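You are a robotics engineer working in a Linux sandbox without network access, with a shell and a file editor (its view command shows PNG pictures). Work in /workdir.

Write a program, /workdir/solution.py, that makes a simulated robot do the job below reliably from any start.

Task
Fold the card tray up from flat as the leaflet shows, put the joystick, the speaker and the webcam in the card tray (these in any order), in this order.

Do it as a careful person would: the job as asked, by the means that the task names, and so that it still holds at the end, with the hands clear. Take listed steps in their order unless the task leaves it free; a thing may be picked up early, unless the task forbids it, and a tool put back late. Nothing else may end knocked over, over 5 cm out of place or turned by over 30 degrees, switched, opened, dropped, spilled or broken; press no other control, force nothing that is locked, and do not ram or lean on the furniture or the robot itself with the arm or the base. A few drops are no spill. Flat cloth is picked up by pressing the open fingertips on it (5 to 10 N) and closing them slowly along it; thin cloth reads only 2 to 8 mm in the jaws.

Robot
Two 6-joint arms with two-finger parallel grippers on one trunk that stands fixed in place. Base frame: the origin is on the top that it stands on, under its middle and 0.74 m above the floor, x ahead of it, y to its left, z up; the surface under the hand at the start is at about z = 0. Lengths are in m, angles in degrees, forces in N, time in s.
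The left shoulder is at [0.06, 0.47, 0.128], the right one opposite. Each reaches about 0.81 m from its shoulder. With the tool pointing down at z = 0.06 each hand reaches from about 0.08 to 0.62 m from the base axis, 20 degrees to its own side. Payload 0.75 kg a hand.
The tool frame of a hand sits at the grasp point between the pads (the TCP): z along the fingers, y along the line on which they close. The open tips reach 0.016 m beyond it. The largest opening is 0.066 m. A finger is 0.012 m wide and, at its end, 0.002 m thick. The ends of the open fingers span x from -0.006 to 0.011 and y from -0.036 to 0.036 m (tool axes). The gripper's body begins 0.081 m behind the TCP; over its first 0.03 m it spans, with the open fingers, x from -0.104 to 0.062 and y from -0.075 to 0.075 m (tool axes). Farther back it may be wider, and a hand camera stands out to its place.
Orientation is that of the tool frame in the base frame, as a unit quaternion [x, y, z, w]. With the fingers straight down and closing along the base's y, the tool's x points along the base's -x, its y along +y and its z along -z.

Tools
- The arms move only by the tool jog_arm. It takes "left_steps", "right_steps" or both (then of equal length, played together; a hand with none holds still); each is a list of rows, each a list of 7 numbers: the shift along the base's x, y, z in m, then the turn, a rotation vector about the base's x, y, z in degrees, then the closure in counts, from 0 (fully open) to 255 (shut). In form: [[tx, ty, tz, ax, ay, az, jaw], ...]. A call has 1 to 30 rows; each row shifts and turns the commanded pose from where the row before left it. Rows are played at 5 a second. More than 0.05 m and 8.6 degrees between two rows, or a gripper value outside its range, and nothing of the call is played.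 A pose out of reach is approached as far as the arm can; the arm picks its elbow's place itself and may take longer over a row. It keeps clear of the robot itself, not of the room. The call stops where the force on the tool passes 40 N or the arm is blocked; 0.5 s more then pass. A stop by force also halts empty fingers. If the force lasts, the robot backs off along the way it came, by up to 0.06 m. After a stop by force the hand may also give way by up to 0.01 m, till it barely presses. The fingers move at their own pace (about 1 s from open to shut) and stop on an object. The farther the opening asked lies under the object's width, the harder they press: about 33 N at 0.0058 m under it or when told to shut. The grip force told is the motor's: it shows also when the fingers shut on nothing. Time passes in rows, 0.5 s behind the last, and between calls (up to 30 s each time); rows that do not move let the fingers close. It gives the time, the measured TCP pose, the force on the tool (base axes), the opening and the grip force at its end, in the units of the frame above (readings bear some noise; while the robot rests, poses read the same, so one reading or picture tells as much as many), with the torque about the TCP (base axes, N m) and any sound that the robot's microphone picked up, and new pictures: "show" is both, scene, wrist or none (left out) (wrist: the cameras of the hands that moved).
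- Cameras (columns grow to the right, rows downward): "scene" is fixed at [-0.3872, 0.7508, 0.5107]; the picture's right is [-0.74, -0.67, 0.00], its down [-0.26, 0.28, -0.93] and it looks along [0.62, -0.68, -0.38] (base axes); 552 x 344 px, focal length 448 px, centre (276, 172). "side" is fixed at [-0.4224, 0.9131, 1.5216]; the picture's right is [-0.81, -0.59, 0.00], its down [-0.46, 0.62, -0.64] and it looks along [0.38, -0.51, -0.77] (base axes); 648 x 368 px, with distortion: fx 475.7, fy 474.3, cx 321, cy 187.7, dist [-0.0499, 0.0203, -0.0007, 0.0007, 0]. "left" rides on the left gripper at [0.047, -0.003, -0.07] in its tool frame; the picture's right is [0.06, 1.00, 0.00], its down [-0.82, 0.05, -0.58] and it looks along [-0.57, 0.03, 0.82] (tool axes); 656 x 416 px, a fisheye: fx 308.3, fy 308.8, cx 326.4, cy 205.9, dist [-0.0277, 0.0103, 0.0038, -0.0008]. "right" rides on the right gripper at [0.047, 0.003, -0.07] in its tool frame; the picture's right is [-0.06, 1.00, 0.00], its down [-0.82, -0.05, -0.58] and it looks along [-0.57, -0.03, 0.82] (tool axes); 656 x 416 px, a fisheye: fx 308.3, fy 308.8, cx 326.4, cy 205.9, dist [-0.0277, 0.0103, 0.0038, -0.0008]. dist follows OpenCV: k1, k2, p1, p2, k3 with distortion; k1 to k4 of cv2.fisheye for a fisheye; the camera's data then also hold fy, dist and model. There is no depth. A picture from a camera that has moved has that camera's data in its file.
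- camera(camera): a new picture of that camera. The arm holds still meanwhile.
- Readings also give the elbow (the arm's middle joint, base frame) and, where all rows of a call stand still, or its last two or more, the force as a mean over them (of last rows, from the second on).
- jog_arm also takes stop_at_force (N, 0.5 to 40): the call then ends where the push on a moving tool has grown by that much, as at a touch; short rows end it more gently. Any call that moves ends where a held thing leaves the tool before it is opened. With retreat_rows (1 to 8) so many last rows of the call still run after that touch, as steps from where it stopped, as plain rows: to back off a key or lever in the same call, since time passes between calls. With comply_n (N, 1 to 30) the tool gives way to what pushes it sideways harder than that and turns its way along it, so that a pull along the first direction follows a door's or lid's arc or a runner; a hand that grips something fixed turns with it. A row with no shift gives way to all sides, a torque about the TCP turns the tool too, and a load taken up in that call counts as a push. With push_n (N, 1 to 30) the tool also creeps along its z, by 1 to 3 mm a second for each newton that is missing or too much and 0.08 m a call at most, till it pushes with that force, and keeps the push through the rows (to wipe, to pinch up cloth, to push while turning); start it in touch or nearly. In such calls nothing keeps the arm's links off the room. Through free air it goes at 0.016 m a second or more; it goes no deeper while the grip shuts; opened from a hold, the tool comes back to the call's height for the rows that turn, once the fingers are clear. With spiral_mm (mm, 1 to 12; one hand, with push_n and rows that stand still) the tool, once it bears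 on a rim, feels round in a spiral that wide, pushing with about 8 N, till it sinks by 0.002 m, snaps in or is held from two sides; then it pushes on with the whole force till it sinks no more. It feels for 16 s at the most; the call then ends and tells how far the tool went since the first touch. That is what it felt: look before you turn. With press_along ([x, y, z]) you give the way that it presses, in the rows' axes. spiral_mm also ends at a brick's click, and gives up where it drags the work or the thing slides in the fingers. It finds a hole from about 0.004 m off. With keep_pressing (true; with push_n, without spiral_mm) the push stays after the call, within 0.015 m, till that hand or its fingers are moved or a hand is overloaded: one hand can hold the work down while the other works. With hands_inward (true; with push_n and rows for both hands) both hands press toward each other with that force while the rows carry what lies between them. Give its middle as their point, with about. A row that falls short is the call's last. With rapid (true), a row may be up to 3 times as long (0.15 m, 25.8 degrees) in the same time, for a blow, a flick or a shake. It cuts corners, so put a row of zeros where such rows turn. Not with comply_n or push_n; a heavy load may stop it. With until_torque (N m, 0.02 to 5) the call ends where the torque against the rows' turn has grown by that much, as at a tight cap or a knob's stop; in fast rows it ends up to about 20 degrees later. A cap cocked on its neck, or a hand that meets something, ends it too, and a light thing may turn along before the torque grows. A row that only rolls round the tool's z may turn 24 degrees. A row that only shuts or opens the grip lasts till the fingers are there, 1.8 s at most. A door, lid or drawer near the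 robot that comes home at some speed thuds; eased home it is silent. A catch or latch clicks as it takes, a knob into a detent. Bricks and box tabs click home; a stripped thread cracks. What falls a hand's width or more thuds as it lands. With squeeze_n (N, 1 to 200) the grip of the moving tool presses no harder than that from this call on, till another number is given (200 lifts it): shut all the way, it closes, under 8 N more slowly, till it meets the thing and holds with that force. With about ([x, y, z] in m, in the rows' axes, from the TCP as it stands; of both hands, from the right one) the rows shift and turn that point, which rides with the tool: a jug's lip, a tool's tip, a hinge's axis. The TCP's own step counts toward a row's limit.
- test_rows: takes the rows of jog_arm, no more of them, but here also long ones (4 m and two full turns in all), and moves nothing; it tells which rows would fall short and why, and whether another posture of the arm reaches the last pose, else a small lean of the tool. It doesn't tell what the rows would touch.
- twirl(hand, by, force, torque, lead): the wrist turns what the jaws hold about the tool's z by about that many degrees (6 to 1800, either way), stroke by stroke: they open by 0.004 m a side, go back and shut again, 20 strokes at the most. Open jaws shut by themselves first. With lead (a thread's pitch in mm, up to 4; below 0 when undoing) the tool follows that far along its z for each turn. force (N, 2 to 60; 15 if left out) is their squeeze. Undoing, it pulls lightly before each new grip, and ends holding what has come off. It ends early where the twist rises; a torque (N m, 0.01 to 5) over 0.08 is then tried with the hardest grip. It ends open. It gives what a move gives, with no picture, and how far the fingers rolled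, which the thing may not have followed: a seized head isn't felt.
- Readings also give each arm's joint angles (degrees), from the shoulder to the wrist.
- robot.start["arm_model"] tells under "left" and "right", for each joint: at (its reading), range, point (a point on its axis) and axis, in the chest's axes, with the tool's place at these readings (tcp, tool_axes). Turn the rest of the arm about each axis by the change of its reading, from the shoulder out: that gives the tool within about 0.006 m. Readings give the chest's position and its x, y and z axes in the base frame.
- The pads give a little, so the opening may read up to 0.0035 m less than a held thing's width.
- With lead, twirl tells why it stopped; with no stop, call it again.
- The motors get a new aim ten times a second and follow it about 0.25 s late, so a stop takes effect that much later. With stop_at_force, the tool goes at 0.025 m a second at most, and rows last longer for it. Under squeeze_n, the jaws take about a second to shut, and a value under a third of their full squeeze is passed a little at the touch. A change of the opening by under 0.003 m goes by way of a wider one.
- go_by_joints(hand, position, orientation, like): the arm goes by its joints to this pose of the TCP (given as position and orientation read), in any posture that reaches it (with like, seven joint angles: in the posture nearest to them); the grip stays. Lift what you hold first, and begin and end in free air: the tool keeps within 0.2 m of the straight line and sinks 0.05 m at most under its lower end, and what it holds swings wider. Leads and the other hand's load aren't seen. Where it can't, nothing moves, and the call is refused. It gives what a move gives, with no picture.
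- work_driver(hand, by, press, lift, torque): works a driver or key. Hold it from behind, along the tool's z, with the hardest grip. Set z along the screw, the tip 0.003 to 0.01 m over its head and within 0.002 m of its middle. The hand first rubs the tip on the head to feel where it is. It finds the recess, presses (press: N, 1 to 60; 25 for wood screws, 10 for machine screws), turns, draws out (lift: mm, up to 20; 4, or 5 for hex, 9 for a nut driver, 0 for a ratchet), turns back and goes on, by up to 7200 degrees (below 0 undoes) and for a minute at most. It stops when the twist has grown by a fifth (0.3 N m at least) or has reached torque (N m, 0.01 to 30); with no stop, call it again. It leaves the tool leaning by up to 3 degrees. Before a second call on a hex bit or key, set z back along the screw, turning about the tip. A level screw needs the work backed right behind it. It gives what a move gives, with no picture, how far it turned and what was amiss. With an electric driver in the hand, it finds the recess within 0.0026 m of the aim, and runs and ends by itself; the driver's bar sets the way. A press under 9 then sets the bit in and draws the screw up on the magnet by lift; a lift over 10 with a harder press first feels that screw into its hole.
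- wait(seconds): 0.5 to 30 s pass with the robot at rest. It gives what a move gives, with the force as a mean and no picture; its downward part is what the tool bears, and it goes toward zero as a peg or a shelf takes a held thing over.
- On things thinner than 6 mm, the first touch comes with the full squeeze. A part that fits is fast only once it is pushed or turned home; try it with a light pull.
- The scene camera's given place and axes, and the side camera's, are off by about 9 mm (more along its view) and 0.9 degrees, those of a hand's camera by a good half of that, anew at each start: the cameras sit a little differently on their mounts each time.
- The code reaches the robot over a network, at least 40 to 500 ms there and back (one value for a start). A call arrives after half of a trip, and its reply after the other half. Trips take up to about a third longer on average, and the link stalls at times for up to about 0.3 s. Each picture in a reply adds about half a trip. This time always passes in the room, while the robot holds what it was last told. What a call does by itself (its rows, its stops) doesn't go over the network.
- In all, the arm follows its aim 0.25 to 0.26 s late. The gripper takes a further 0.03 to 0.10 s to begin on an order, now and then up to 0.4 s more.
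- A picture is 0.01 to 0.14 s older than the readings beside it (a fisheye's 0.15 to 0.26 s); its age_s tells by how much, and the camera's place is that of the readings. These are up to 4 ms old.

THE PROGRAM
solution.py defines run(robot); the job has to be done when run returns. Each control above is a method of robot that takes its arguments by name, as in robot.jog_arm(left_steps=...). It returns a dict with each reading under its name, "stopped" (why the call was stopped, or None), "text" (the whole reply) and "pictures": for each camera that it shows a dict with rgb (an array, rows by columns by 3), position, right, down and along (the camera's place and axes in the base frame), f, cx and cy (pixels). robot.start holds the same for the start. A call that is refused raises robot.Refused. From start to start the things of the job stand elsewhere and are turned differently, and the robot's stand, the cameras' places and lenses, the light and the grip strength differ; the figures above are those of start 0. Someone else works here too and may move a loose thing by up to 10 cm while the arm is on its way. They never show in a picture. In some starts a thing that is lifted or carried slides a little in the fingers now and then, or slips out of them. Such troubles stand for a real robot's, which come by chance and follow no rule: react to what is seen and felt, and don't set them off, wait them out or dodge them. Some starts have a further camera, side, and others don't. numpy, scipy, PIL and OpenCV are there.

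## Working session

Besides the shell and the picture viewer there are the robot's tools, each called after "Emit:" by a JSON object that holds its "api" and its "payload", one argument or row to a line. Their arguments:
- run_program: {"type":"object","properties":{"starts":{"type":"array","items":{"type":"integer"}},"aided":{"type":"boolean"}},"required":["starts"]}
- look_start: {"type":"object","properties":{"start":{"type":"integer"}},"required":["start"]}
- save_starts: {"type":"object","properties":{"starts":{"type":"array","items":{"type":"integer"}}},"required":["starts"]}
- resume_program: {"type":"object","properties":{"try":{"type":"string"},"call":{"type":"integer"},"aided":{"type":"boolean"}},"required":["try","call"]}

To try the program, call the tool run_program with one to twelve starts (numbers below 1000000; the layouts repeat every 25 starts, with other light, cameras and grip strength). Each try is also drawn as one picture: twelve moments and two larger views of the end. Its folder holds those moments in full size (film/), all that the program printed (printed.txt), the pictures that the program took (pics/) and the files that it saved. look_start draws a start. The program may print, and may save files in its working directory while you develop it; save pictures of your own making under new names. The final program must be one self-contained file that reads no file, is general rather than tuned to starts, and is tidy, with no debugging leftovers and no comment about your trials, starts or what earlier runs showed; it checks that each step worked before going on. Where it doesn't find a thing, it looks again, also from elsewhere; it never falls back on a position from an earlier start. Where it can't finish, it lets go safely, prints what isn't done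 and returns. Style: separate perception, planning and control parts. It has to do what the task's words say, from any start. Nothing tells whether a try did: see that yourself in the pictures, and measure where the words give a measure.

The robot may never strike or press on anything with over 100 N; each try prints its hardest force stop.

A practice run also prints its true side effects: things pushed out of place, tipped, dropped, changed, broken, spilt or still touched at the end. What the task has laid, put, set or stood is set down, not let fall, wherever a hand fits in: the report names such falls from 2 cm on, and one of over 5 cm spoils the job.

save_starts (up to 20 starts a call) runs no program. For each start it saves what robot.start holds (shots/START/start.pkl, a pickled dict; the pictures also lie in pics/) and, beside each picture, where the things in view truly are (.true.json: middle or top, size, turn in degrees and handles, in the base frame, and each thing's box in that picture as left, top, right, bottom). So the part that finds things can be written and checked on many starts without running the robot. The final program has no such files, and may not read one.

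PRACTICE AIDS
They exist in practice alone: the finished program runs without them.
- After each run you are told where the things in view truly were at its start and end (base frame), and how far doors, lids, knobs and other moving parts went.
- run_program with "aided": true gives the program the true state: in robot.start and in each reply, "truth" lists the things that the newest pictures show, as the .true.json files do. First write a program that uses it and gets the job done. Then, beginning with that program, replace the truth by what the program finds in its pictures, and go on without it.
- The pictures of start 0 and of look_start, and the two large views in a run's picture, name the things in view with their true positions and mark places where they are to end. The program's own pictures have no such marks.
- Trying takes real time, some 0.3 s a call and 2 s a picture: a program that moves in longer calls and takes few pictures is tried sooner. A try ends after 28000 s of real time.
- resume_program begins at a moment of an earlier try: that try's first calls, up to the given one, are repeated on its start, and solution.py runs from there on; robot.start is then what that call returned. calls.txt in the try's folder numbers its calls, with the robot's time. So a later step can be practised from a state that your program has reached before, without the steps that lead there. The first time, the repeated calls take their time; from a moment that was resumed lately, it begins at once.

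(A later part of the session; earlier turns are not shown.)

View /workdir/tmp/p1.png

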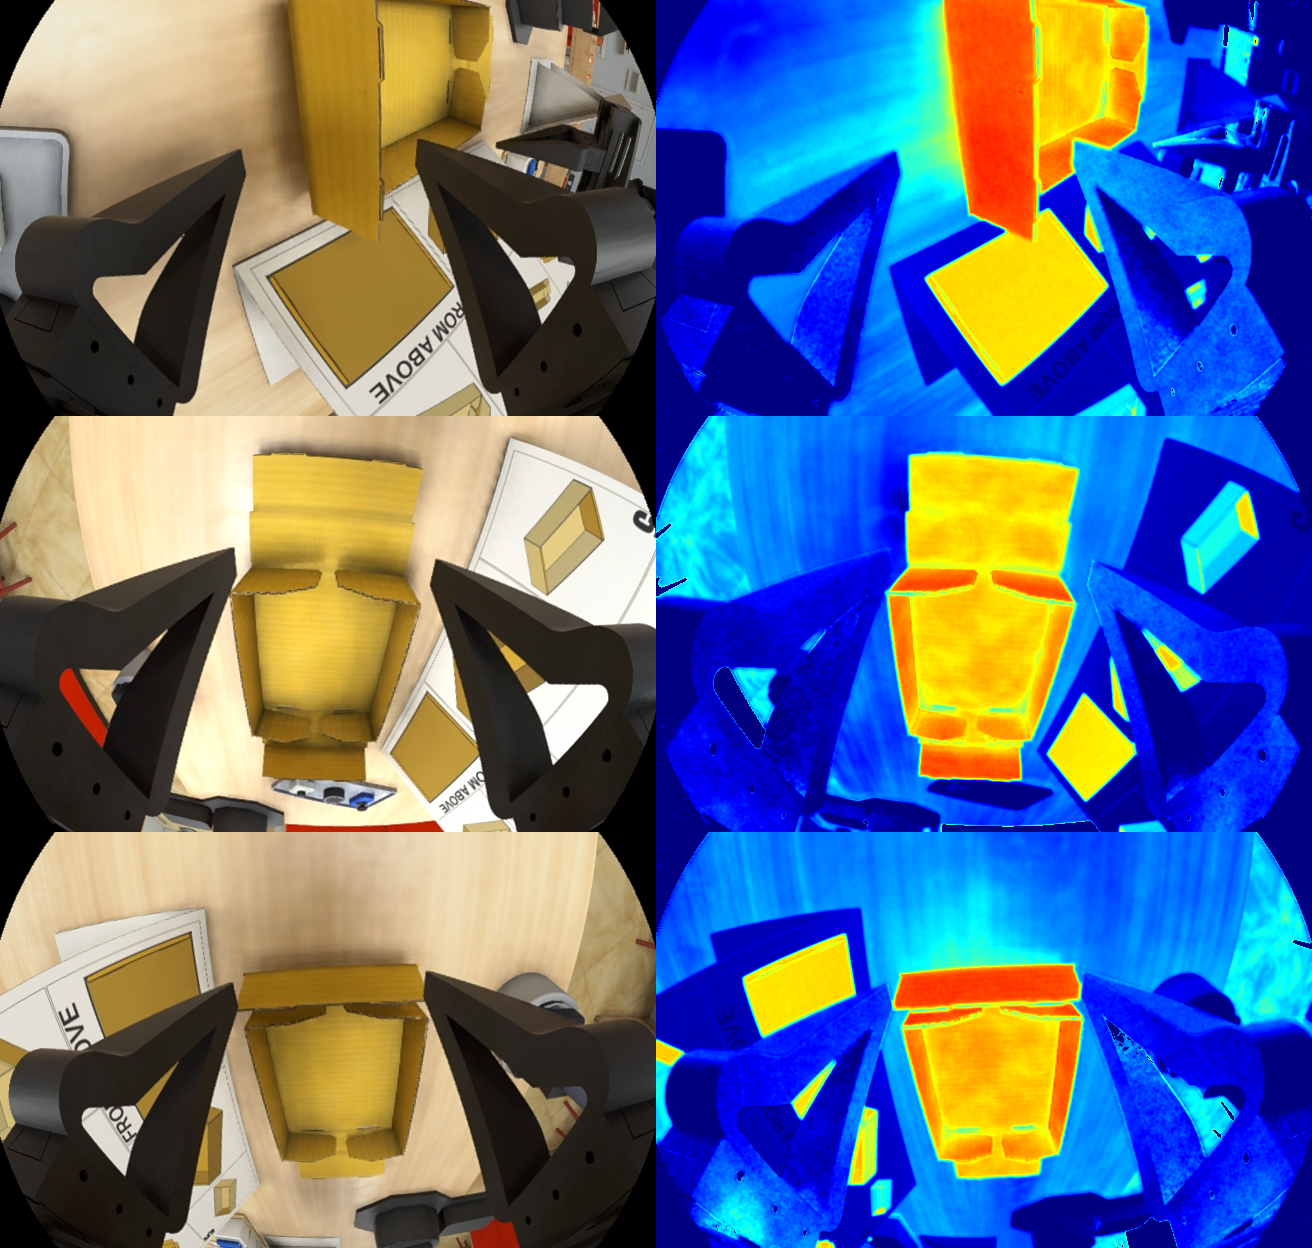

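```bash
cd /workdir && wc -l src/*.py dev/*.py && cat src/d_fit.py
```

```text
    86 src/a_base.py
    70 src/b2_arm.py
    78 src/b_card.py
    78 src/c_picture.py
   110 src/d2_read.py
   122 src/d3_scene.py
   272 src/d_fit.py
   223 src/e_rig.py
   545 src/f_plan.py
   432 src/g_job.py
    19 dev/cam.py
    22 dev/clear.py
    21 dev/e1.py
    18 dev/e2.py
    20 dev/e3.py
    15 dev/e4.py
    23 dev/e5.py
    15 dev/e6.py
    26 dev/e7.py
     3 dev/ed.py
    38 dev/fit0.py
    50 dev/h.py
   118 dev/j7.py
    20 dev/k.py
    24 dev/kin.py
    20 dev/lg.py
    24 dev/lib.py
    76 dev/lib0.py
    49 dev/old_survey.py
    16 dev/r.py
     8 dev/sheet.py
    42 dev/x1.py
    44 dev/x2.py
    60 dev/x3.py
    68 dev/x4.py
    40 dev/x5.py
    97 dev/x6.py
   138 dev/x7.py
    53 dev/x8.py
    21 dev/x9.py
    22 dev/y1.py
     6 dev/y2.py
     5 dev/y3.py
     5 dev/y4.py
    15 dev/y5.py
    17 dev/z1.py
     8 dev/z2.py
  3282 total

# ---------------------------------------------------------------------------
# Perception: the card
# ---------------------------------------------------------------------------

@dataclass
class Card:
    """Where the card lies and how far its creases are bent (degrees)."""
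    place: np.ndarray
    angles: np.ndarray = field(default_factory=lambda: np.zeros(len(CREASES)))

    @property
    def frame(self):
        return planar(*self.place)

    def angle(self, crease):
        return self.angles[CREASE[crease]]

    def bent(self, angles):
        card = Card(self.place.copy(), self.angles.copy())
        for crease, angle in angles.items():
            card.angles[CREASE[crease]] = angle
        return card


def card_points(card):
    """The corners of all the card's panels in the base frame."""
    poses = panel_poses(card.angles)
    return np.vstack([apply(card.frame @ poses[panel.name], panel.corners) for panel in PANELS])


@dataclass
class View:
    """A picture with the pose of its camera and the joint readings of the arm that carries it."""
    picture: Picture
    camera: np.ndarray
    hand: str
    joints: np.ndarray
    opening: float


@dataclass
class Edges:
    """Points on the card's outline as one camera should see them."""
    panels: np.ndarray
    points: np.ndarray
    outward: np.ndarray
    pixels: np.ndarray
    normals: np.ndarray

    def __getitem__(self, which):
        return Edges(*(values[which] for values in vars(self).values()))

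    def __len__(self):
        return len(self.panels)


def image_normals(picture, points, along, outward):
    """Pixels of points on an edge (camera frame) and the edge's outward normals in the picture."""
    pixels = picture.project(points)
    tangents = picture.project(points + along * 1e-4) - pixels
    normals = np.c_[tangents[:, 1], -tangents[:, 0]] / (np.linalg.norm(tangents, axis=1, keepdims=True) + 1e-12)
    away = picture.project(points + outward * 1e-4) - pixels
    return pixels, normals * np.sign((normals * away).sum(axis=1))[:, None]


def outline(picture, camera, card):
    """The edges of the card that stand against something other than card, and the pixels that it covers."""
    to_camera, frame, poses = inverse(camera), card.frame, panel_poses(card.angles)
    covered = np.zeros((picture.height, picture.width), np.float32)
    parts = []
    for index, panel in enumerate(PANELS):
        T = frame @ poses[panel.name]
        face = Z * THICKNESS / 2 * np.sign((camera[:3, 3] - T[:3, 3]) @ T[:3, 2] - THICKNESS / 2)
        cv2.fillPoly(covered, [np.int32(picture.project(apply(to_camera @ T, panel.rim + face)) * 8)], 1, shift=3)
        parts.append((np.full(len(panel.marks), index), apply(T, panel.marks + face), panel.normals @ T[:3, :3].T,
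                      panel.tangents @ T[:3, :3].T))
    panels, points, outward, along = map(np.concatenate, zip(*parts))
    edges = Edges(panels, points, outward, *image_normals(picture, apply(to_camera, points), along @ camera[:3, :3],
                                                          outward @ camera[:3, :3]))
    clear = picture.shows(edges.pixels)
    for gap in (2.5, 6):
        clear &= picture.sample(covered, edges.pixels + edges.normals * gap) < 0.3
    return edges[clear], covered


def profiles(edges_pixels, normals, reach):
    steps = np.arange(-reach - 3, reach + 3.01, 0.5)
    return steps, edges_pixels[:, None] + normals[:, None] * steps[None, :, None]


def nearest_step(steps, values, candidates):
    """Per profile: whether it has a candidate, and the exact place of the falling step nearest to its middle."""
    inner = np.arange(6, len(steps) - 7)
    rows = np.arange(len(values))
    best = np.where(candidates, np.abs(steps[inner]), np.inf).argmin(axis=1)
    found, at = candidates[rows, best], inner[best]
    window = values[rows[:, None], at[:, None] + np.arange(-5, 7)]
    share = np.clip((window - window[:, -1:]) / (window[:, :1] - window[:, -1:] + 1e-6), 0, 1)
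    return found, steps[at - 5] - 0.25 + 0.5 * share.sum(axis=1)


def find_outline(picture, edges, reach):
    """How far along its normal each edge point lies from where yellow ends in the picture."""
    steps, lines = profiles(edges.pixels, edges.normals, reach)
    yellow, light = picture.sample(picture.yellowness, lines), picture.sample(picture.brightness, lines)
    shown = picture.shows(lines, 1)
    i = np.arange(6, len(steps) - 7)
    ends = ((yellow[:, i] >= YELLOW) & (yellow[:, i + 1] < YELLOW)
            & (yellow[:, i - 5] > YELLOW + 0.05) & (yellow[:, i + 6] < YELLOW - 0.05)
            & (light[:, i + 6] > 0.65 * light[:, i - 5]) & (light[:, i - 5] > 45)
            & shown[:, i - 5] & shown[:, i + 6])
    return nearest_step(steps, yellow, ends)


def search_card(view, card, span, turns):
    """The place within span of the present one where the card's outline best fits the yellow in a view."""
    picture = view.picture
    evidence = cv2.GaussianBlur(picture.card_evidence, (0, 0), 3)
    whole = copy.copy(picture)
    whole.shows = lambda pixels: np.ones(len(pixels), bool)
    edges = outline(whole, view.camera, card)[0][::3]
    probes = apply(inverse(card.frame), np.vstack([edges.points - edges.outward * 12 * MM,
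                                                   edges.points + edges.outward * 12 * MM]))
    weights = np.repeat([1.0, -1.0], len(edges))
    ticks = np.arange(-span, span + 1e-6, 8 * MM)
    shifts = np.array([(x, y, 0) for x in ticks for y in ticks])
    best = (-np.inf, card.place)
    for yaw in card.place[2] + np.radians(np.arange(-turns, turns + 1, 5)):
        points = apply(planar(*card.place[:2], yaw), probes) + shifts[:, None]
        pixels = picture.project(apply(inverse(view.camera), points))
        scores = (picture.sample(evidence, pixels) * picture.shows(pixels)) @ weights
        k = scores.argmax()
        if scores[k] > best[0]:
            best = (scores[k], np.r_[card.place[:2] + shifts[k, :2], yaw])
    return Card(best[1], card.angles.copy())


@dataclass
class Fit:
    card: Card
    cameras: list
    matches: list

    @property
    def matched(self):
        return sum(len(edges) for edges in self.matches)


def edge_jacobian(picture, camera, card, edges):
    """How edge points move along their normals with the card's place and angles, and with the camera's pose."""
    local = apply(inverse(camera), edges.points)
    slope = np.stack([((picture.project(local + axis * 1e-5) - edges.pixels) * edges.normals).sum(axis=1) / 1e-5
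                      for axis in (X, Y, Z)], axis=1)
    pull = slope @ camera[:3, :3].T
    by_card = np.zeros((len(edges), 3 + len(CREASES)))
    by_card[:, :2] = pull[:, :2]
    by_card[:, 2] = np.cross(edges.points - card.frame[:3, 3], pull)[:, 2]
    poses = panel_poses(card.angles)
    for panel in PANELS[1:]:
        T = card.frame @ poses[panel.name]
        moment = np.cross(edges.points - apply(T, panel.point), pull) @ (T[:3, :3] @ panel.axis)
        by_card[:, 3 + CREASE[panel.name]] = np.radians(moment) * np.isin(edges.panels, CARRIED[panel.name])
    return by_card, -np.hstack([slope, np.cross(local, slope)])


def fit_card(views, prior, card_spread, camera_spread, reaches=(16, 10, 6, 4, 3)):
    """Fits the card's place and angles, and a small correction of each camera, to the edges in some views."""
    size = len(card_spread)
    stiffness = np.diag(np.concatenate([card_spread] + [camera_spread] * len(views)) ** -2.0)
    x = np.zeros(len(stiffness))
    for reach in reaches:
        card = Card(prior.place + x[:3], prior.angles + x[3:size])
        rows, gaps, matches = [], [], []
        for k, view in enumerate(views):
            own = slice(size + 6 * k, size + 6 * k + 6)
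            camera = view.camera @ twist(x[own])
            edges, _ = outline(view.picture, camera, card)
            found, gap = find_outline(view.picture, edges, reach)
            edges, gap = edges[found], gap[found]
            J = np.zeros((len(edges), len(x)))
            J[:, :size], J[:, own] = edge_jacobian(view.picture, camera, card, edges)
            edges.pixels = edges.pixels + edges.normals * gap[:, None]
            edges.points = apply(inverse(card.frame), edges.points)
            rows.append(J), gaps.append(gap), matches.append(edges)
        J, gap = np.vstack(rows), np.concatenate(gaps)
        step = np.zeros(len(x))
        for scale in np.geomspace(reach, max(0.6, reach / 6), 6):
            weights = 1 / (1 + ((gap - J @ step) / scale) ** 2) / max(1.0, reach / 6) ** 2
            information = J.T @ (J * weights[:, None]) + stiffness
            step = np.linalg.solve(information, J.T @ (weights * gap) - stiffness @ x)
        x = x + step
    good = np.split(np.abs(gap - J @ step) < 1.2, np.cumsum([len(edges) for edges in matches])[:-1])
    return Fit(Card(prior.place + x[:3], prior.angles + x[3:size]),
               [view.camera @ twist(d) for view, d in zip(views, x[size:].reshape(-1, 6))],
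               [edges[keep] for edges, keep in zip(matches, good)])


# ---------------------------------------------------------------------------
# Perception: where the fingers and the hand cameras truly are
# ---------------------------------------------------------------------------

MOUNT_SPREAD = np.array([4 * MM] * 3 + [np.radians(0.6)] * 3)
OFFSET_SPREAD = np.radians([1, 0.7, 0.7, 2.5, 2, 2.5])


def finger_outline(opening):
    """Points on the edges of the fingers' inner faces, with the edges' directions and normals (tool frame)."""
    stretches = [((-0.5, 15.6), (7.3, 15.6), 8), ((-7.8, -25), (-2.0, 13), 10), ((9.1, 14), (10.6, 10.5), 3)]
    points, along = [], []
    for side in (-1, 1):
        for a, b, count in stretches:
            a, b = (np.array([x * MM, side * opening / 2, z * MM]) for x, z in (a, b))
            points += list(np.linspace(a, b, count))
            along += [unit(b - a)] * count
    return np.array(points), np.array(along), np.cross(along, Y)


def find_fingers(views, mount):
    """Where the edges of the open fingers lie in the pictures of a hand's camera."""
    picture = views[0].picture
    light = np.max([view.picture.brightness / np.percentile(view.picture.brightness, 75) for view in views], axis=0)
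    points, along, outward = finger_outline(views[0].opening)
    x = np.zeros(6)
    for reach in (40, 25, 12, 6, 3):
        M = inverse(mount @ twist(x))
        pixels, normals = image_normals(picture, apply(M, points), along @ M[:3, :3].T, outward @ M[:3, :3].T)
        steps, lines = profiles(pixels, normals, reach)
        dark = -picture.sample(np.float32(light), lines)
        i = np.arange(6, len(steps) - 7)
        found, gap = nearest_step(steps, dark, (dark[:, i] >= -0.6) & (dark[:, i + 1] < -0.6))
        seen = points[found], (pixels + normals * gap[:, None])[found], normals[found]

        def misfit(d):
            return np.r_[edge_gaps(picture, mount @ twist(d), *seen), d / MOUNT_SPREAD]

        x = least_squares(misfit, x, loss='soft_l1', f_scale=max(1, reach / 6), x_scale=MOUNT_SPREAD).x
    return seen, mount @ twist(x)


def edge_gaps(picture, camera, points, pixels, normals):
    return ((picture.project(apply(inverse(camera), points)) - pixels) * normals).sum(axis=1)


def calibrate(arms, sightings, place):
    """Joint offsets and camera mounts from views of the flat card, and the card's place."""
    fingers = {hand: find_fingers([view for view, _ in sightings if view.hand == hand], arm.told_mount)
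               for hand, arm in arms.items()}
    spread = np.r_[OFFSET_SPREAD, MOUNT_SPREAD]
    spread = np.r_[spread, spread, 0.05, 0.05, 0.2]

    def unpack(x):
        own = {hand: x[12 * k:12 * k + 12] for k, hand in enumerate(HANDS)}
        return {hand: (v[:6], arms[hand].told_mount @ twist(v[6:])) for hand, v in own.items()}, place + x[24:]

    def misfit(x):
        models, card_place = unpack(x)
        gaps = [x / spread]
        for view, edges in sightings:
            offsets, mount = models[view.hand]
            camera = forward(arms[view.hand].shoulder, view.joints + offsets)[0] @ mount
            gaps.append(edge_gaps(view.picture, inverse(planar(*card_place)) @ camera,
                                  edges.points, edges.pixels, edges.normals) / 2)
        for hand, (seen, _) in fingers.items():
            picture = next(view.picture for view, _ in sightings if view.hand == hand)
            gaps.append(edge_gaps(picture, models[hand][1], *seen) / 0.5)
        return np.concatenate(gaps)

    result = least_squares(misfit, np.zeros(27), x_scale=spread, method='lm')
    result = least_squares(misfit, result.x, x_scale=spread, loss='soft_l1', max_nfev=8)
    return (*unpack(result.x), np.median(np.abs(result.fun[27:])) * 2)
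```

```bash
cd /workdir && cat src/c_picture.py src/d2_read.py
```

```text
# ---------------------------------------------------------------------------
# Perception: pictures
# ---------------------------------------------------------------------------

TABLE_COLOUR = np.array([215.0, 191.0, 152.0])
YELLOW = 0.48       # between the table's yellowness and the card's


class Picture:
    """A picture with its lens. Camera axes: x to the right, y down, z along the view."""

    def __init__(self, data, gains=(1, 1, 1)):
        self.rgb = cv2.GaussianBlur(np.float32(np.asarray(data['rgb']) * gains), (0, 0), 0.7)
        self.height, self.width = self.rgb.shape[:2]
        self.focal = np.array([data['f'], data.get('fy', data['f'])], float)
        self.centre = np.array([data['cx'], data['cy']], float)
        self.dist = np.array(data.get('dist', np.zeros(5)), float)
        self.fisheye = data.get('model') == 'fisheye'
        u, _, vt = np.linalg.svd(np.column_stack([data['right'], data['down'], data['along']]))
        self.told_pose = pose(u @ vt, data['position'])
        red, green, blue = np.moveaxis(self.rgb, -1, 0)
        self.brightness = self.rgb.max(axis=-1)
        self.yellowness = 1 - (2 * blue + 8) / (red + green + 8) - np.float32(np.interp(self.brightness, (80, 150), (0.09, 0)))
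        self.yellowness[green < 0.55 * red] = 0
        dark = np.uint8((self.brightness < 75) & (self.yellowness < 0.25))
        self.hidden = cv2.dilate(cv2.morphologyEx(dark, cv2.MORPH_OPEN, np.ones((5, 5))), np.ones((5, 5))) > 0
        evidence = np.interp(self.yellowness, (0.08, 0.14, YELLOW - 0.08, YELLOW + 0.08), (-0.5, -1, -1, 1))
        self.card_evidence = np.float32(evidence * ~self.hidden)

    def table_gains(self):
        """Gains that undo the camera's colour cast, from a picture that shows mostly table."""
        table = (self.brightness > 110) & (self.yellowness > 0.03) & (self.yellowness < 0.47)
        return TABLE_COLOUR / np.median(self.rgb[table], axis=0) if table.any() else np.ones(3)

    def project(self, points):
        x, y, z = np.moveaxis(np.asarray(points, float), -1, 0)
        k = self.dist
        if self.fisheye:
            r = np.hypot(x, y) + 1e-12
            t = np.minimum(np.arctan2(r, z), 1.7)
            t2 = t * t
            scale = t * (1 + t2 * (k[0] + t2 * (k[1] + t2 * (k[2] + t2 * k[3])))) / r
            x, y = x * scale, y * scale
        else:
            x, y = x / np.maximum(z, 1e-3), y / np.maximum(z, 1e-3)
            r2 = np.minimum(x * x + y * y, 2.0)
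            scale = 1 + r2 * (k[0] + r2 * (k[1] + r2 * k[4]))
            x, y = (x * scale + 2 * k[2] * x * y + k[3] * (r2 + 2 * x * x),
                    y * scale + k[2] * (r2 + 2 * y * y) + 2 * k[3] * x * y)
        return np.stack([x, y], axis=-1) * self.focal + self.centre

    def rays(self, pixels):
        """Unit directions through pixels of a fisheye."""
        xy = (np.asarray(pixels, float) - self.centre) / self.focal
        bent = np.linalg.norm(xy, axis=-1, keepdims=True) + 1e-12
        t, k = bent, self.dist
        for _ in range(8):
            t2 = t * t
            t = bent / (1 + t2 * (k[0] + t2 * (k[1] + t2 * (k[2] + t2 * k[3]))))
        return np.concatenate([xy / bent * np.sin(t), np.cos(t)], axis=-1)

    def shows(self, pixels, margin=3):
        u, v = np.moveaxis(pixels, -1, 0)
        inside = (u > margin) & (v > margin) & (u < self.width - 1 - margin) & (v < self.height - 1 - margin)
        if self.fisheye:
            inside &= np.linalg.norm(pixels - self.centre, axis=-1) < 0.49 * self.width - margin
        return inside

    @staticmethod
    def sample(image, pixels):
        pixels = np.float32(pixels)
        if not pixels.size:
            return np.zeros(pixels.shape[:-1], np.float32)
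        grid = pixels if pixels.ndim == 3 else pixels[:, None]
        values = cv2.remap(image, grid[..., 0], grid[..., 1], cv2.INTER_LINEAR, borderMode=cv2.BORDER_REPLICATE)
        return values if pixels.ndim == 3 else values[:, 0]



# ---------------------------------------------------------------------------
# Perception: how far the card is folded
# ---------------------------------------------------------------------------

CAMERA_SPREAD = np.array([1.5 * MM] * 3 + [0.006] * 3)
FREE_CREASES = [CREASE[name] for name in ('front', 'back', 'left inner', 'right inner')]
CLOSED_FLAP = (89, 89, 90)
WALL_GUESSES = ((4, 0), (17, 0), (45, 0), (85, -10), (80, 84))      # a long wall and its ears
FLAP_GUESSES = ((0, 0, 8), (20, 1, 18), (43, 2, 20), (36, 44, 12), (48, 20, 20), (52, 47, 35), (55, 55, 65), CLOSED_FLAP)


class Reading:
    """A guess of the card fitted to some views, and how well the pictures bear it out."""

    def __init__(self, views, guess, reaches=(30, 16, 8, 4, 3), leeway=5):
        spread = np.interp(np.abs(guess.angles), (2, 10), (1, leeway))
        spread[FREE_CREASES] = leeway
        fit = fit_card(views, guess, np.r_[0.02, 0.02, 0.1, spread], CAMERA_SPREAD, reaches)
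        self.views, self.card, self.cameras = views, fit.card, fit.cameras
        self.confirmed = self.refuted = self.cover = 0
        self.strain = np.sum(((fit.card.angles - guess.angles) / spread) ** 2)
        for view, camera in zip(views, fit.cameras):
            edges, covered = outline(view.picture, camera, fit.card)
            probes = edges.pixels[:, None] + edges.normals[:, None] * np.array([-4.5, -2.2, 2.2, 4.5])[:, None]
            seen, thick = Picture.sample(view.picture.card_evidence, probes), Picture.sample(covered, probes)[:, 0] > 0.9
            self.confirmed += np.count_nonzero((seen[:, 1] > 0) & (seen[:, 2] < 0))
            self.refuted += np.count_nonzero((seen[:, :2].max(axis=1) < -0.7) & thick | (seen[:, 2:].min(axis=1) > 0))
            self.cover += (covered * view.picture.card_evidence).sum()

    @property
    def score(self):
        return self.cover / 20 + 0.2 * self.confirmed - 2 * self.refuted - 2 * self.strain

    def fits(self, share):
        return self.confirmed > 25 * len(self.views) and self.refuted < share * self.confirmed


def best_of(readings):
    return max(readings, key=lambda reading: reading.score)


def flap_angles(end, angles):
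    return dict(zip((f'{end} outer', f'{end} top', f'{end} inner'), angles))


def ear_angle(view, camera, card, ear):
    """The angle at which an ear's cut edge lies along a sharp line in the picture, and its face on card."""
    picture, panel = view.picture, PANELS[CARRIED[ear][0]]
    wall = inverse(camera) @ card.frame @ panel_poses(card.angles)[panel.parent]
    cut = panel.normals @ np.sign(panel.corners[0]) > 0.5
    face = (panel.marks + panel.corners.mean(axis=0)) / 2
    shade, hidden = np.log(picture.rgb[..., 1] + 10), np.float32(picture.hidden)
    angles, scores = np.arange(-50, 125, 1.5), []
    for angle in angles:
        T = wall @ hinge(panel.point, panel.axis, angle)
        pixels, normals = image_normals(picture, apply(T, panel.marks[cut]), panel.tangents[cut] @ T[:3, :3].T,
                                        panel.normals[cut] @ T[:3, :3].T)
        across = picture.sample(shade, pixels[:, None] + normals[:, None] * np.arange(-2, 2.1)[:, None])
        sharpness = np.minimum(np.abs(np.diff(across, axis=1)).sum(axis=1), 0.7)
        off_card = np.minimum(0, picture.sample(picture.card_evidence, picture.project(apply(T, face))))
        scores.append(np.where(picture.sample(hidden, pixels) > 0, 0.25, sharpness).mean() + off_card.mean())
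    return angles[np.argmax(np.convolve(scores, (1, 2, 1), 'same'))]


def with_ears(reading):
    """A reading with the ears measured by the camera on their side, and what a flap hides inferred from it."""
    card = reading.card
    for view, camera in zip(reading.views, reading.cameras):
        outer = card.angle(f'{view.hand} outer')
        if outer > 76:
            card = card.bent(flap_angles(view.hand, (outer, *CLOSED_FLAP[1:])))
        for wall in WALL_SIGN:
            ear = f'{view.hand} {wall}'
            if outer > 25 and card.angle(ear) > 30:
                card = card.bent({ear: np.interp(outer, (45, 89), (84, 90))})
            elif card.angle(wall) > 55:
                card = card.bent({ear: ear_angle(view, camera, card, ear)})
    return Reading(reading.views, card, (6, 3), 2)


def guesses_for(part):
    """The ways in which a long wall, or the flap at an end, may be bent."""
    if part in WALL_SIGN:
        return [{part: angle, f'left {part}': ears, f'right {part}': ears} for angle, ears in WALL_GUESSES]
    return [flap_angles(part, angles) for angles in FLAP_GUESSES]


def read_card(views, card, part=None):
    """The card as both hands see it, after a move on one part of it. If that fails, it is sought anew."""
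    guesses = [card] + [card.bent(angles) for angles in guesses_for(part)] if part else [card]
    best = with_ears(best_of(Reading(views, guess) for guess in guesses))
    if not best.fits(0.04):
        found = [search_card(view, guess, 0.13, 35) for view in views for guess in (card, best.card)]
        best = best_of([best] + [Reading(views, guess) for guess in found])
        for part in (*WALL_SIGN, *HANDS):
            best = best_of([best] + [Reading(views, best.card.bent(angles)) for angles in guesses_for(part)])
        best = with_ears(best)
    if not best.fits(0.2):
        raise Failure('the card is not in sight')
    return best.card


def refit_card(view, card):
    """The card as one hand sees it from near by."""
    reading = Reading([view], card, (22, 12, 6, 4, 3), 2)
    if not reading.fits(0.25) or np.linalg.norm(reading.card.place[:2] - card.place[:2]) > 20 * MM:
        raise Failure('the card is not where it was')
    return reading.card
```

```bash
cd /workdir && cat src/a_base.py src/b_card.py src/b2_arm.py src/d3_scene.py
```

```text
import copy
import re
from collections import Counter
from contextlib import suppress
from dataclasses import dataclass, field, replace
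from itertools import product

import cv2
import numpy as np
from scipy.optimize import least_squares
from scipy.spatial.transform import Rotation

MM = 0.001
HANDS = ('left', 'right')
SIGN = {'left': 1, 'right': -1}
X, Y, Z = np.eye(3)


class Failure(Exception):
    """A step of the job could not be done."""


class GiveUp(Exception):
    """There is no use in going on."""


# ---------------------------------------------------------------------------
# Geometry
# ---------------------------------------------------------------------------

def unit(v):
    v = np.asarray(v, float)
    return v / np.linalg.norm(v)


def rotvec_matrix(v):
    return cv2.Rodrigues(np.asarray(v, float))[0]


def matrix_rotvec(R):
    return Rotation.from_matrix(R).as_rotvec()


def turn(axis, degrees):
    return rotvec_matrix(np.asarray(axis, float) * np.radians(degrees))


def pose(R=None, p=(0, 0, 0)):
    T = np.eye(4)
    T[:3, :3] = np.eye(3) if R is None else R
    T[:3, 3] = p
    return T


def inverse(T):
    return pose(T[:3, :3].T, -T[:3, :3].T @ T[:3, 3])


def apply(T, points):
    return np.asarray(points, float) @ T[:3, :3].T + T[:3, 3]


def twist(x):
    """Pose from a shift and a rotation vector."""
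    return pose(rotvec_matrix(x[3:]), x[:3])


def untwist(T):
    return np.r_[T[:3, 3], matrix_rotvec(T[:3, :3])]


def planar(x, y, yaw):
    return pose(rotvec_matrix(Z * yaw), (x, y, 0))


def hinge(point, axis, degrees):
    R = turn(axis, degrees)
    return pose(R, point - R @ point)


def tool_axes(along, closing):
    """Orientation of a tool whose fingers point along one way and close along another."""
    z = unit(along)
    y = unit(closing - z * np.dot(closing, z))
    return np.column_stack([np.cross(y, z), y, z])


# ---------------------------------------------------------------------------
# The card blank. Its frame: origin on the table under the middle of the floor,
# x from the front wall to the back wall, y from the right end to the left end.
# ---------------------------------------------------------------------------

THICKNESS = 1.5 * MM
HALF_WIDTH = 66.0 * MM      # creases of the long walls
HALF_LENGTH = 95.8 * MM     # creases of the end walls
EAR_CREASE = 93.4 * MM
WALL_HEIGHT = 47.2 * MM
FLAP_EDGE = 193.4 * MM

WALL_SIGN = {'front': -1, 'back': 1}
CREASES = ('front', 'back', 'left front', 'left back', 'right front', 'right back',
           'left outer', 'left top', 'left inner', 'right outer', 'right top', 'right inner')
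EARS = CREASES[2:6]
CREASE = {name: i for i, name in enumerate(CREASES)}


class Panel:
    """A stiff part of the blank: its outline when flat (mm) and the crease it turns about."""

    def __init__(self, name, outline, parent=None, point=(0, 0), axis=X):
        self.name, self.parent, self.axis = name, parent, np.asarray(axis, float)
        self.point = np.array([point[0] * MM, point[1] * MM, THICKNESS / 2])
        corners = np.array(outline, float) * MM
        if cv2.contourArea(np.float32(outline), True) < 0:
            corners = corners[::-1]
        rim, marks, normals = [], [], []
        for a, b in zip(corners, np.roll(corners, -1, axis=0)):
            length = np.linalg.norm(b - a)
            n = max(1, round(length / (5 * MM)))
            rim += [a + (b - a) * k / n for k in range(n)]
            if length > 10 * MM:
                marks += [a + (b - a) * (k + 0.5) / n for k in range(n)]
                normals += [np.array([b[1] - a[1], a[0] - b[0]]) / length] * n
        self.corners, self.rim, self.marks = (np.c_[v, np.full(len(v), THICKNESS / 2)] for v in (corners, rim, marks))
        self.normals = np.c_[normals, np.zeros(len(normals))]
        self.tangents = np.cross(Z, self.normals)


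def blank_panels():
    def strip(sy, near, far, near_half, far_half):
        return [(-near_half, sy * near), (near_half, sy * near), (far_half, sy * far), (-far_half, sy * far)]

    panels = [Panel('floor', strip(1, -95.8, 95.8, 66, 66))]
    ear = [(68.7, 93.4), (111.7, 93.4), (109.3, 130), (96, 155), (72, 155), (68.7, 151.5)]
    for wall, sx in WALL_SIGN.items():
        outline = [(sx * 66, -93.4), (sx * 113.2, -93.4), (sx * 113.2, 93.4), (sx * 66, 93.4)]
        panels.append(Panel(wall, outline, 'floor', (sx * 66, 0), -sx * Y))
        for end, sy in SIGN.items():
            outline = [(sx * x, sy * y) for x, y in ear]
            panels.append(Panel(f'{end} {wall}', outline, wall, (0, sy * 93.4), sy * X))
    for end, sy in SIGN.items():
        parent = 'floor'
        for part, near, far, halves in (('outer', 95.8, 142.7, (66.7, 66.7)),
                                        ('top', 142.7, 147.4, (64, 63.8)),
                                        ('inner', 147.4, 193.4, (63.8, 61))):
            name = f'{end} {part}'
            panels.append(Panel(name, strip(sy, near, far, *halves), parent, (0, sy * near), sy * X))
            parent = name
    return panels


PANELS = blank_panels()
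CARRIED = {panel.name: [index] for index, panel in enumerate(PANELS)}
for _panel in PANELS[:0:-1]:
    CARRIED[_panel.parent] += CARRIED[_panel.name]


def panel_poses(angles):
    """Where each panel is, in the card's frame, with the creases bent by these angles."""
    poses = {'floor': np.eye(4)}
    for panel in PANELS[1:]:
        poses[panel.name] = poses[panel.parent] @ hinge(panel.point, panel.axis, angles[CREASE[panel.name]])
    return poses


# ---------------------------------------------------------------------------
# The arms: waist, shoulder, elbow, forearm roll, wrist pitch, wrist roll
# ---------------------------------------------------------------------------

UPPER_ARM = np.array([0.06, 0, 0.3])
FOREARM = 0.3
WRIST_TO_TCP = 0.2
JOINT_RANGE = np.radians([[-175, -104, 2, -175, -105, -175], [175, 70, 178, 175, 126, 175]])
FULL_OPENING = 0.066
TIP = np.array([3.5 * MM, 0, 15.6 * MM])    # middle of the end of the shut fingers, in the tool frame
TIP_HALF_WIDTH = 5 * MM


def forward(shoulder, q):
    """Tool pose and Jacobian at these joint angles."""
    waist = rotvec_matrix(Z * q[0])
    upper = waist @ rotvec_matrix(Y * q[1])
    fore = upper @ rotvec_matrix(Y * (q[2] - np.pi / 2))
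    rolled = fore @ rotvec_matrix(X * q[3])
    pitched = rolled @ rotvec_matrix(Y * q[4])
    flange = pitched @ rotvec_matrix(X * q[5])
    elbow = shoulder + upper @ UPPER_ARM
    wrist = elbow + fore[:, 0] * FOREARM
    tcp = wrist + flange[:, 0] * WRIST_TO_TCP
    axes = np.array([Z, waist[:, 1], waist[:, 1], fore[:, 0], rolled[:, 1], flange[:, 0]])
    levers = tcp - np.array([shoulder, shoulder, elbow, wrist, wrist, wrist])
    R = np.column_stack([-flange[:, 2], flange[:, 1], flange[:, 0]])
    return pose(R, tcp), np.hstack([np.cross(axes, levers), axes]).T


def pose_error(goal, T):
    return np.r_[goal[:3, 3] - T[:3, 3], matrix_rotvec(goal[:3, :3] @ T[:3, :3].T)]


def moved(T, way):
    """A pose shifted and turned along the base's axes."""
    return pose(rotvec_matrix(way[3:]) @ T[:3, :3], T[:3, 3] + way[:3])


def solve_joints(shoulder, goal, q):
    """The joint angles near q that put the tool at the goal."""
    for _ in range(40):
        T, J = forward(shoulder, q)
        error = pose_error(goal, T)
        if np.abs(error).max() < 1e-5:
            return q
        step = np.linalg.solve(J.T @ J + 1e-6 * np.eye(6), J.T @ error)
        q = q + step * min(1, 0.4 / np.abs(step).max())
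    raise Failure('a pose is out of reach')


def wrist_bend(wrists, along):
    """The angles between forearm and fingers (degrees), for places of the wrist from the shoulder."""
    reach, radius = np.linalg.norm(wrists, axis=1), np.linalg.norm(wrists[:, :2], axis=1)
    corner = np.arccos(np.clip((reach ** 2 + FOREARM ** 2 - UPPER_ARM @ UPPER_ARM) / (2 * reach * FOREARM), -1, 1))
    slope = np.arctan2(wrists[:, 2], radius) - corner
    forearms = np.c_[wrists[:, :2] * (np.cos(slope) / radius)[:, None], np.sin(slope)]
    return np.degrees(np.arccos(np.clip((forearms * along).sum(axis=1), -1, 1)))


def fingertip(side=0, opening=0.0):
    """The end of one finger's inner face (side +1 or -1 along the tool's y), in the tool frame."""
    return TIP + Y * side * opening / 2


def tool_at(point, R, tip=TIP):
    """The tool pose that puts a point of the tool at a place."""
    return pose(R, np.asarray(point, float) - R @ tip)



# ---------------------------------------------------------------------------
# Perception: the parts and the leaflet
# ---------------------------------------------------------------------------

PART_NAMES = ('joystick', 'speaker', 'webcam')
PART_TOP = 21 * MM


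@dataclass
class Look:
    """How a part looks from above: its outline (mm), and the shades of rings around its middle and of its ground."""
    name: str
    size: tuple
    round: bool
    level: float        # the height of what is seen of it
    channel: str
    rings: tuple        # outer radius and shade; None where the shade varies
    ground: float
    likeness: float     # the least that counts as a find

    def patterns(self, pitch):
        """For each turn of the part: its shades on a grid, and where they count."""
        ticks = np.arange(-(32 // pitch), 32 // pitch + 1) * pitch
        for yaw in np.radians(np.arange(0, 1 if self.round else 90 * len(set(self.size)), 7.5)):
            x, y = np.einsum('ij,jkl->ikl', rotvec_matrix(-Z * yaw)[:2, :2], np.meshgrid(ticks, ticks, indexing='ij'))
            radius = np.hypot(x, y)
            beyond = np.maximum(np.abs(x) - self.size[0] / 2, np.abs(y) - self.size[1] / 2)
            beyond = radius - self.size[0] / 2 if self.round else beyond
            shades = np.select([beyond > 0] + [radius < r for r, _ in self.rings],
                               np.array([self.ground] + [shade for _, shade in self.rings], float))
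            yield yaw, np.nan_to_num(shades), np.float32((beyond < 6) & ~np.isnan(shades))


UPRIGHT = (Look('joystick', (46, 32), False, 12, 'blueness', ((12, None), (99, 1)), 0, 0.62),
           Look('speaker', (40, 40), True, 23, 'paleness', ((14.7, 0), (16, 0.4), (18.5, 1), (99, 0.5)), None, 0.62),
           Look('webcam', (36, 36), False, 21, 'paleness', ((4, None), (8, 0), (11, None), (99, 1)), 0.65, 0.58))
TOPPLED = (Look('joystick', (46, 22), False, 16, 'blueness', ((99, 1),), 0, 0.6),
           Look('speaker', (40, 40), True, 14, 'paleness', ((99, 0),), 1, 0.8),
           Look('webcam', (36, 28), False, 18, 'paleness', ((99, 1),), 0, 0.72))


@dataclass
class Part:
    look: Look
    centre: np.ndarray
    yaw: float
    likeness: float

    def spans(self):
        """The directions in which it can be gripped, with its widths along them."""
        count = 12 if self.look.round else 2
        return [((self.yaw + np.pi * k / count) % np.pi, self.look.size[k % 2] * MM) for k in range(count)]


class TopView:
    """What a camera sees below itself, laid out on a level plane as if from straight above."""

    def __init__(self, view, height=PART_TOP):
        picture, eye = view.picture, view.camera[:3, 3]
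        self.eye = eye
        self.pitch = max(1.0, (eye[2] - height) / 0.22)
        ticks = np.arange(-0.85, 0.85, self.pitch * MM / (eye[2] - height)) * (eye[2] - height)
        x, y = np.meshgrid(eye[0] + ticks, eye[1] + ticks, indexing='ij')
        self.points = np.dstack([x, y, np.full(x.shape, height)])
        pixels = picture.project(apply(inverse(view.camera), self.points))
        _, labels, stats, _ = cv2.connectedComponentsWithStats(np.uint8(picture.hidden))
        robot = picture.hidden & (stats[labels, cv2.CC_STAT_AREA] > 0.04 * picture.hidden.size)
        self.seen = picture.shows(pixels) & (picture.sample(np.float32(robot), pixels) < 0.5)
        red, green, blue = np.moveaxis(picture.sample(picture.rgb, pixels) + 10, -1, 0)
        self.blueness = np.clip(4 * (blue - np.maximum(red, green)) / blue - 0.8, 0, 1)
        self.paleness = np.log(np.maximum(np.minimum(red, blue), 0.7 * green)) - 0.5 * self.blueness
        self.yellow = picture.sample(picture.yellowness, pixels) > YELLOW

    def find(self, look):
        """The place that is most like a look."""
        image, best = getattr(self, look.channel), Part(look, None, 0, -1)
        in_full = cv2.distanceTransform(np.uint8(np.pad(self.seen, 1)), cv2.DIST_L2, 3)[1:-1, 1:-1] * self.pitch > 19
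        for yaw, shades, mask in look.patterns(self.pitch):
            weights = mask / mask.sum()
            pattern = (shades - (shades * weights).sum()) * weights
            mean, square, hit = (cv2.filter2D(np.float32(values), -1, np.float32(kernel))
                                 for values, kernel in ((image, weights), (image ** 2, weights), (image, pattern)))
            likeness = in_full * hit / np.sqrt((pattern * shades).sum() * (np.abs(square - mean ** 2) + 0.1 ** 2))
            at = np.unravel_index(likeness.argmax(), likeness.shape)
            if likeness[at] > best.likeness:
                ray = self.points[at] - self.eye
                best = Part(look, (self.eye + ray * (look.level * MM - self.eye[2]) / ray[2])[:2], yaw, likeness[at])
        return best

    def litter(self, card):
        """The points of the tray's floor on which something lies, in the card's frame."""
        bare = cv2.morphologyEx(np.uint8(self.yellow | ~self.seen), cv2.MORPH_CLOSE, np.ones((5, 5)))
        points = apply(inverse(card.frame), self.points[bare == 0])[:, :2]
        return points[(np.abs(points) < (56 * MM, 84 * MM)).all(axis=1)]

    def parts(self, looks):
        return {part.look.name: part for part in map(self.find, looks) if part.likeness > part.look.likeness}


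def find_leaflet(views, card):
    """The frame at the right end of the line behind the card where the table ends in the leaflet's white foot."""
    probes = np.array([[(x, y, z) for y in range(-390, 261, 15)] for x, z in ((-5, 0), (0, 0), (7, 4), (10, 8))]) * MM
    places = np.array([(x, card.place[1], yaw) for x in card.place[0] + np.arange(0.1, 0.3, 0.002)
                       for yaw in np.radians(np.arange(-24, 25, 1.5))])
    points = np.array([apply(planar(*place), probes) for place in places]).reshape(len(places), -1, 3)
    votes = 0
    for view in views:
        picture = view.picture
        pixels = picture.project(apply(inverse(view.camera), points))
        lit = picture.shows(pixels) & (picture.sample(picture.brightness, pixels) > 90)
        yellowness = np.where(lit, picture.sample(picture.yellowness, pixels), 1).reshape(len(places), 4, -1)
        table, foot = yellowness[:, :2], yellowness[:, 2:]
        votes += (table.max(axis=1) < YELLOW) & (foot.max(axis=1) < np.minimum(0.13, table.min(axis=1) - 0.08))
    totals = votes.sum(axis=1)
    if totals.max() < 20:
        raise Failure('the leaflet is not in sight')
    best = totals >= 0.95 * totals.max()
    along = np.convolve(votes[best].sum(axis=0), np.ones(3), 'same')
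    end = np.flatnonzero(np.r_[True, along[1:along.argmax()] == 0])[-1]
    return planar(*places[best].mean(axis=0)) @ pose(p=Y * probes[0, end, 1])
```

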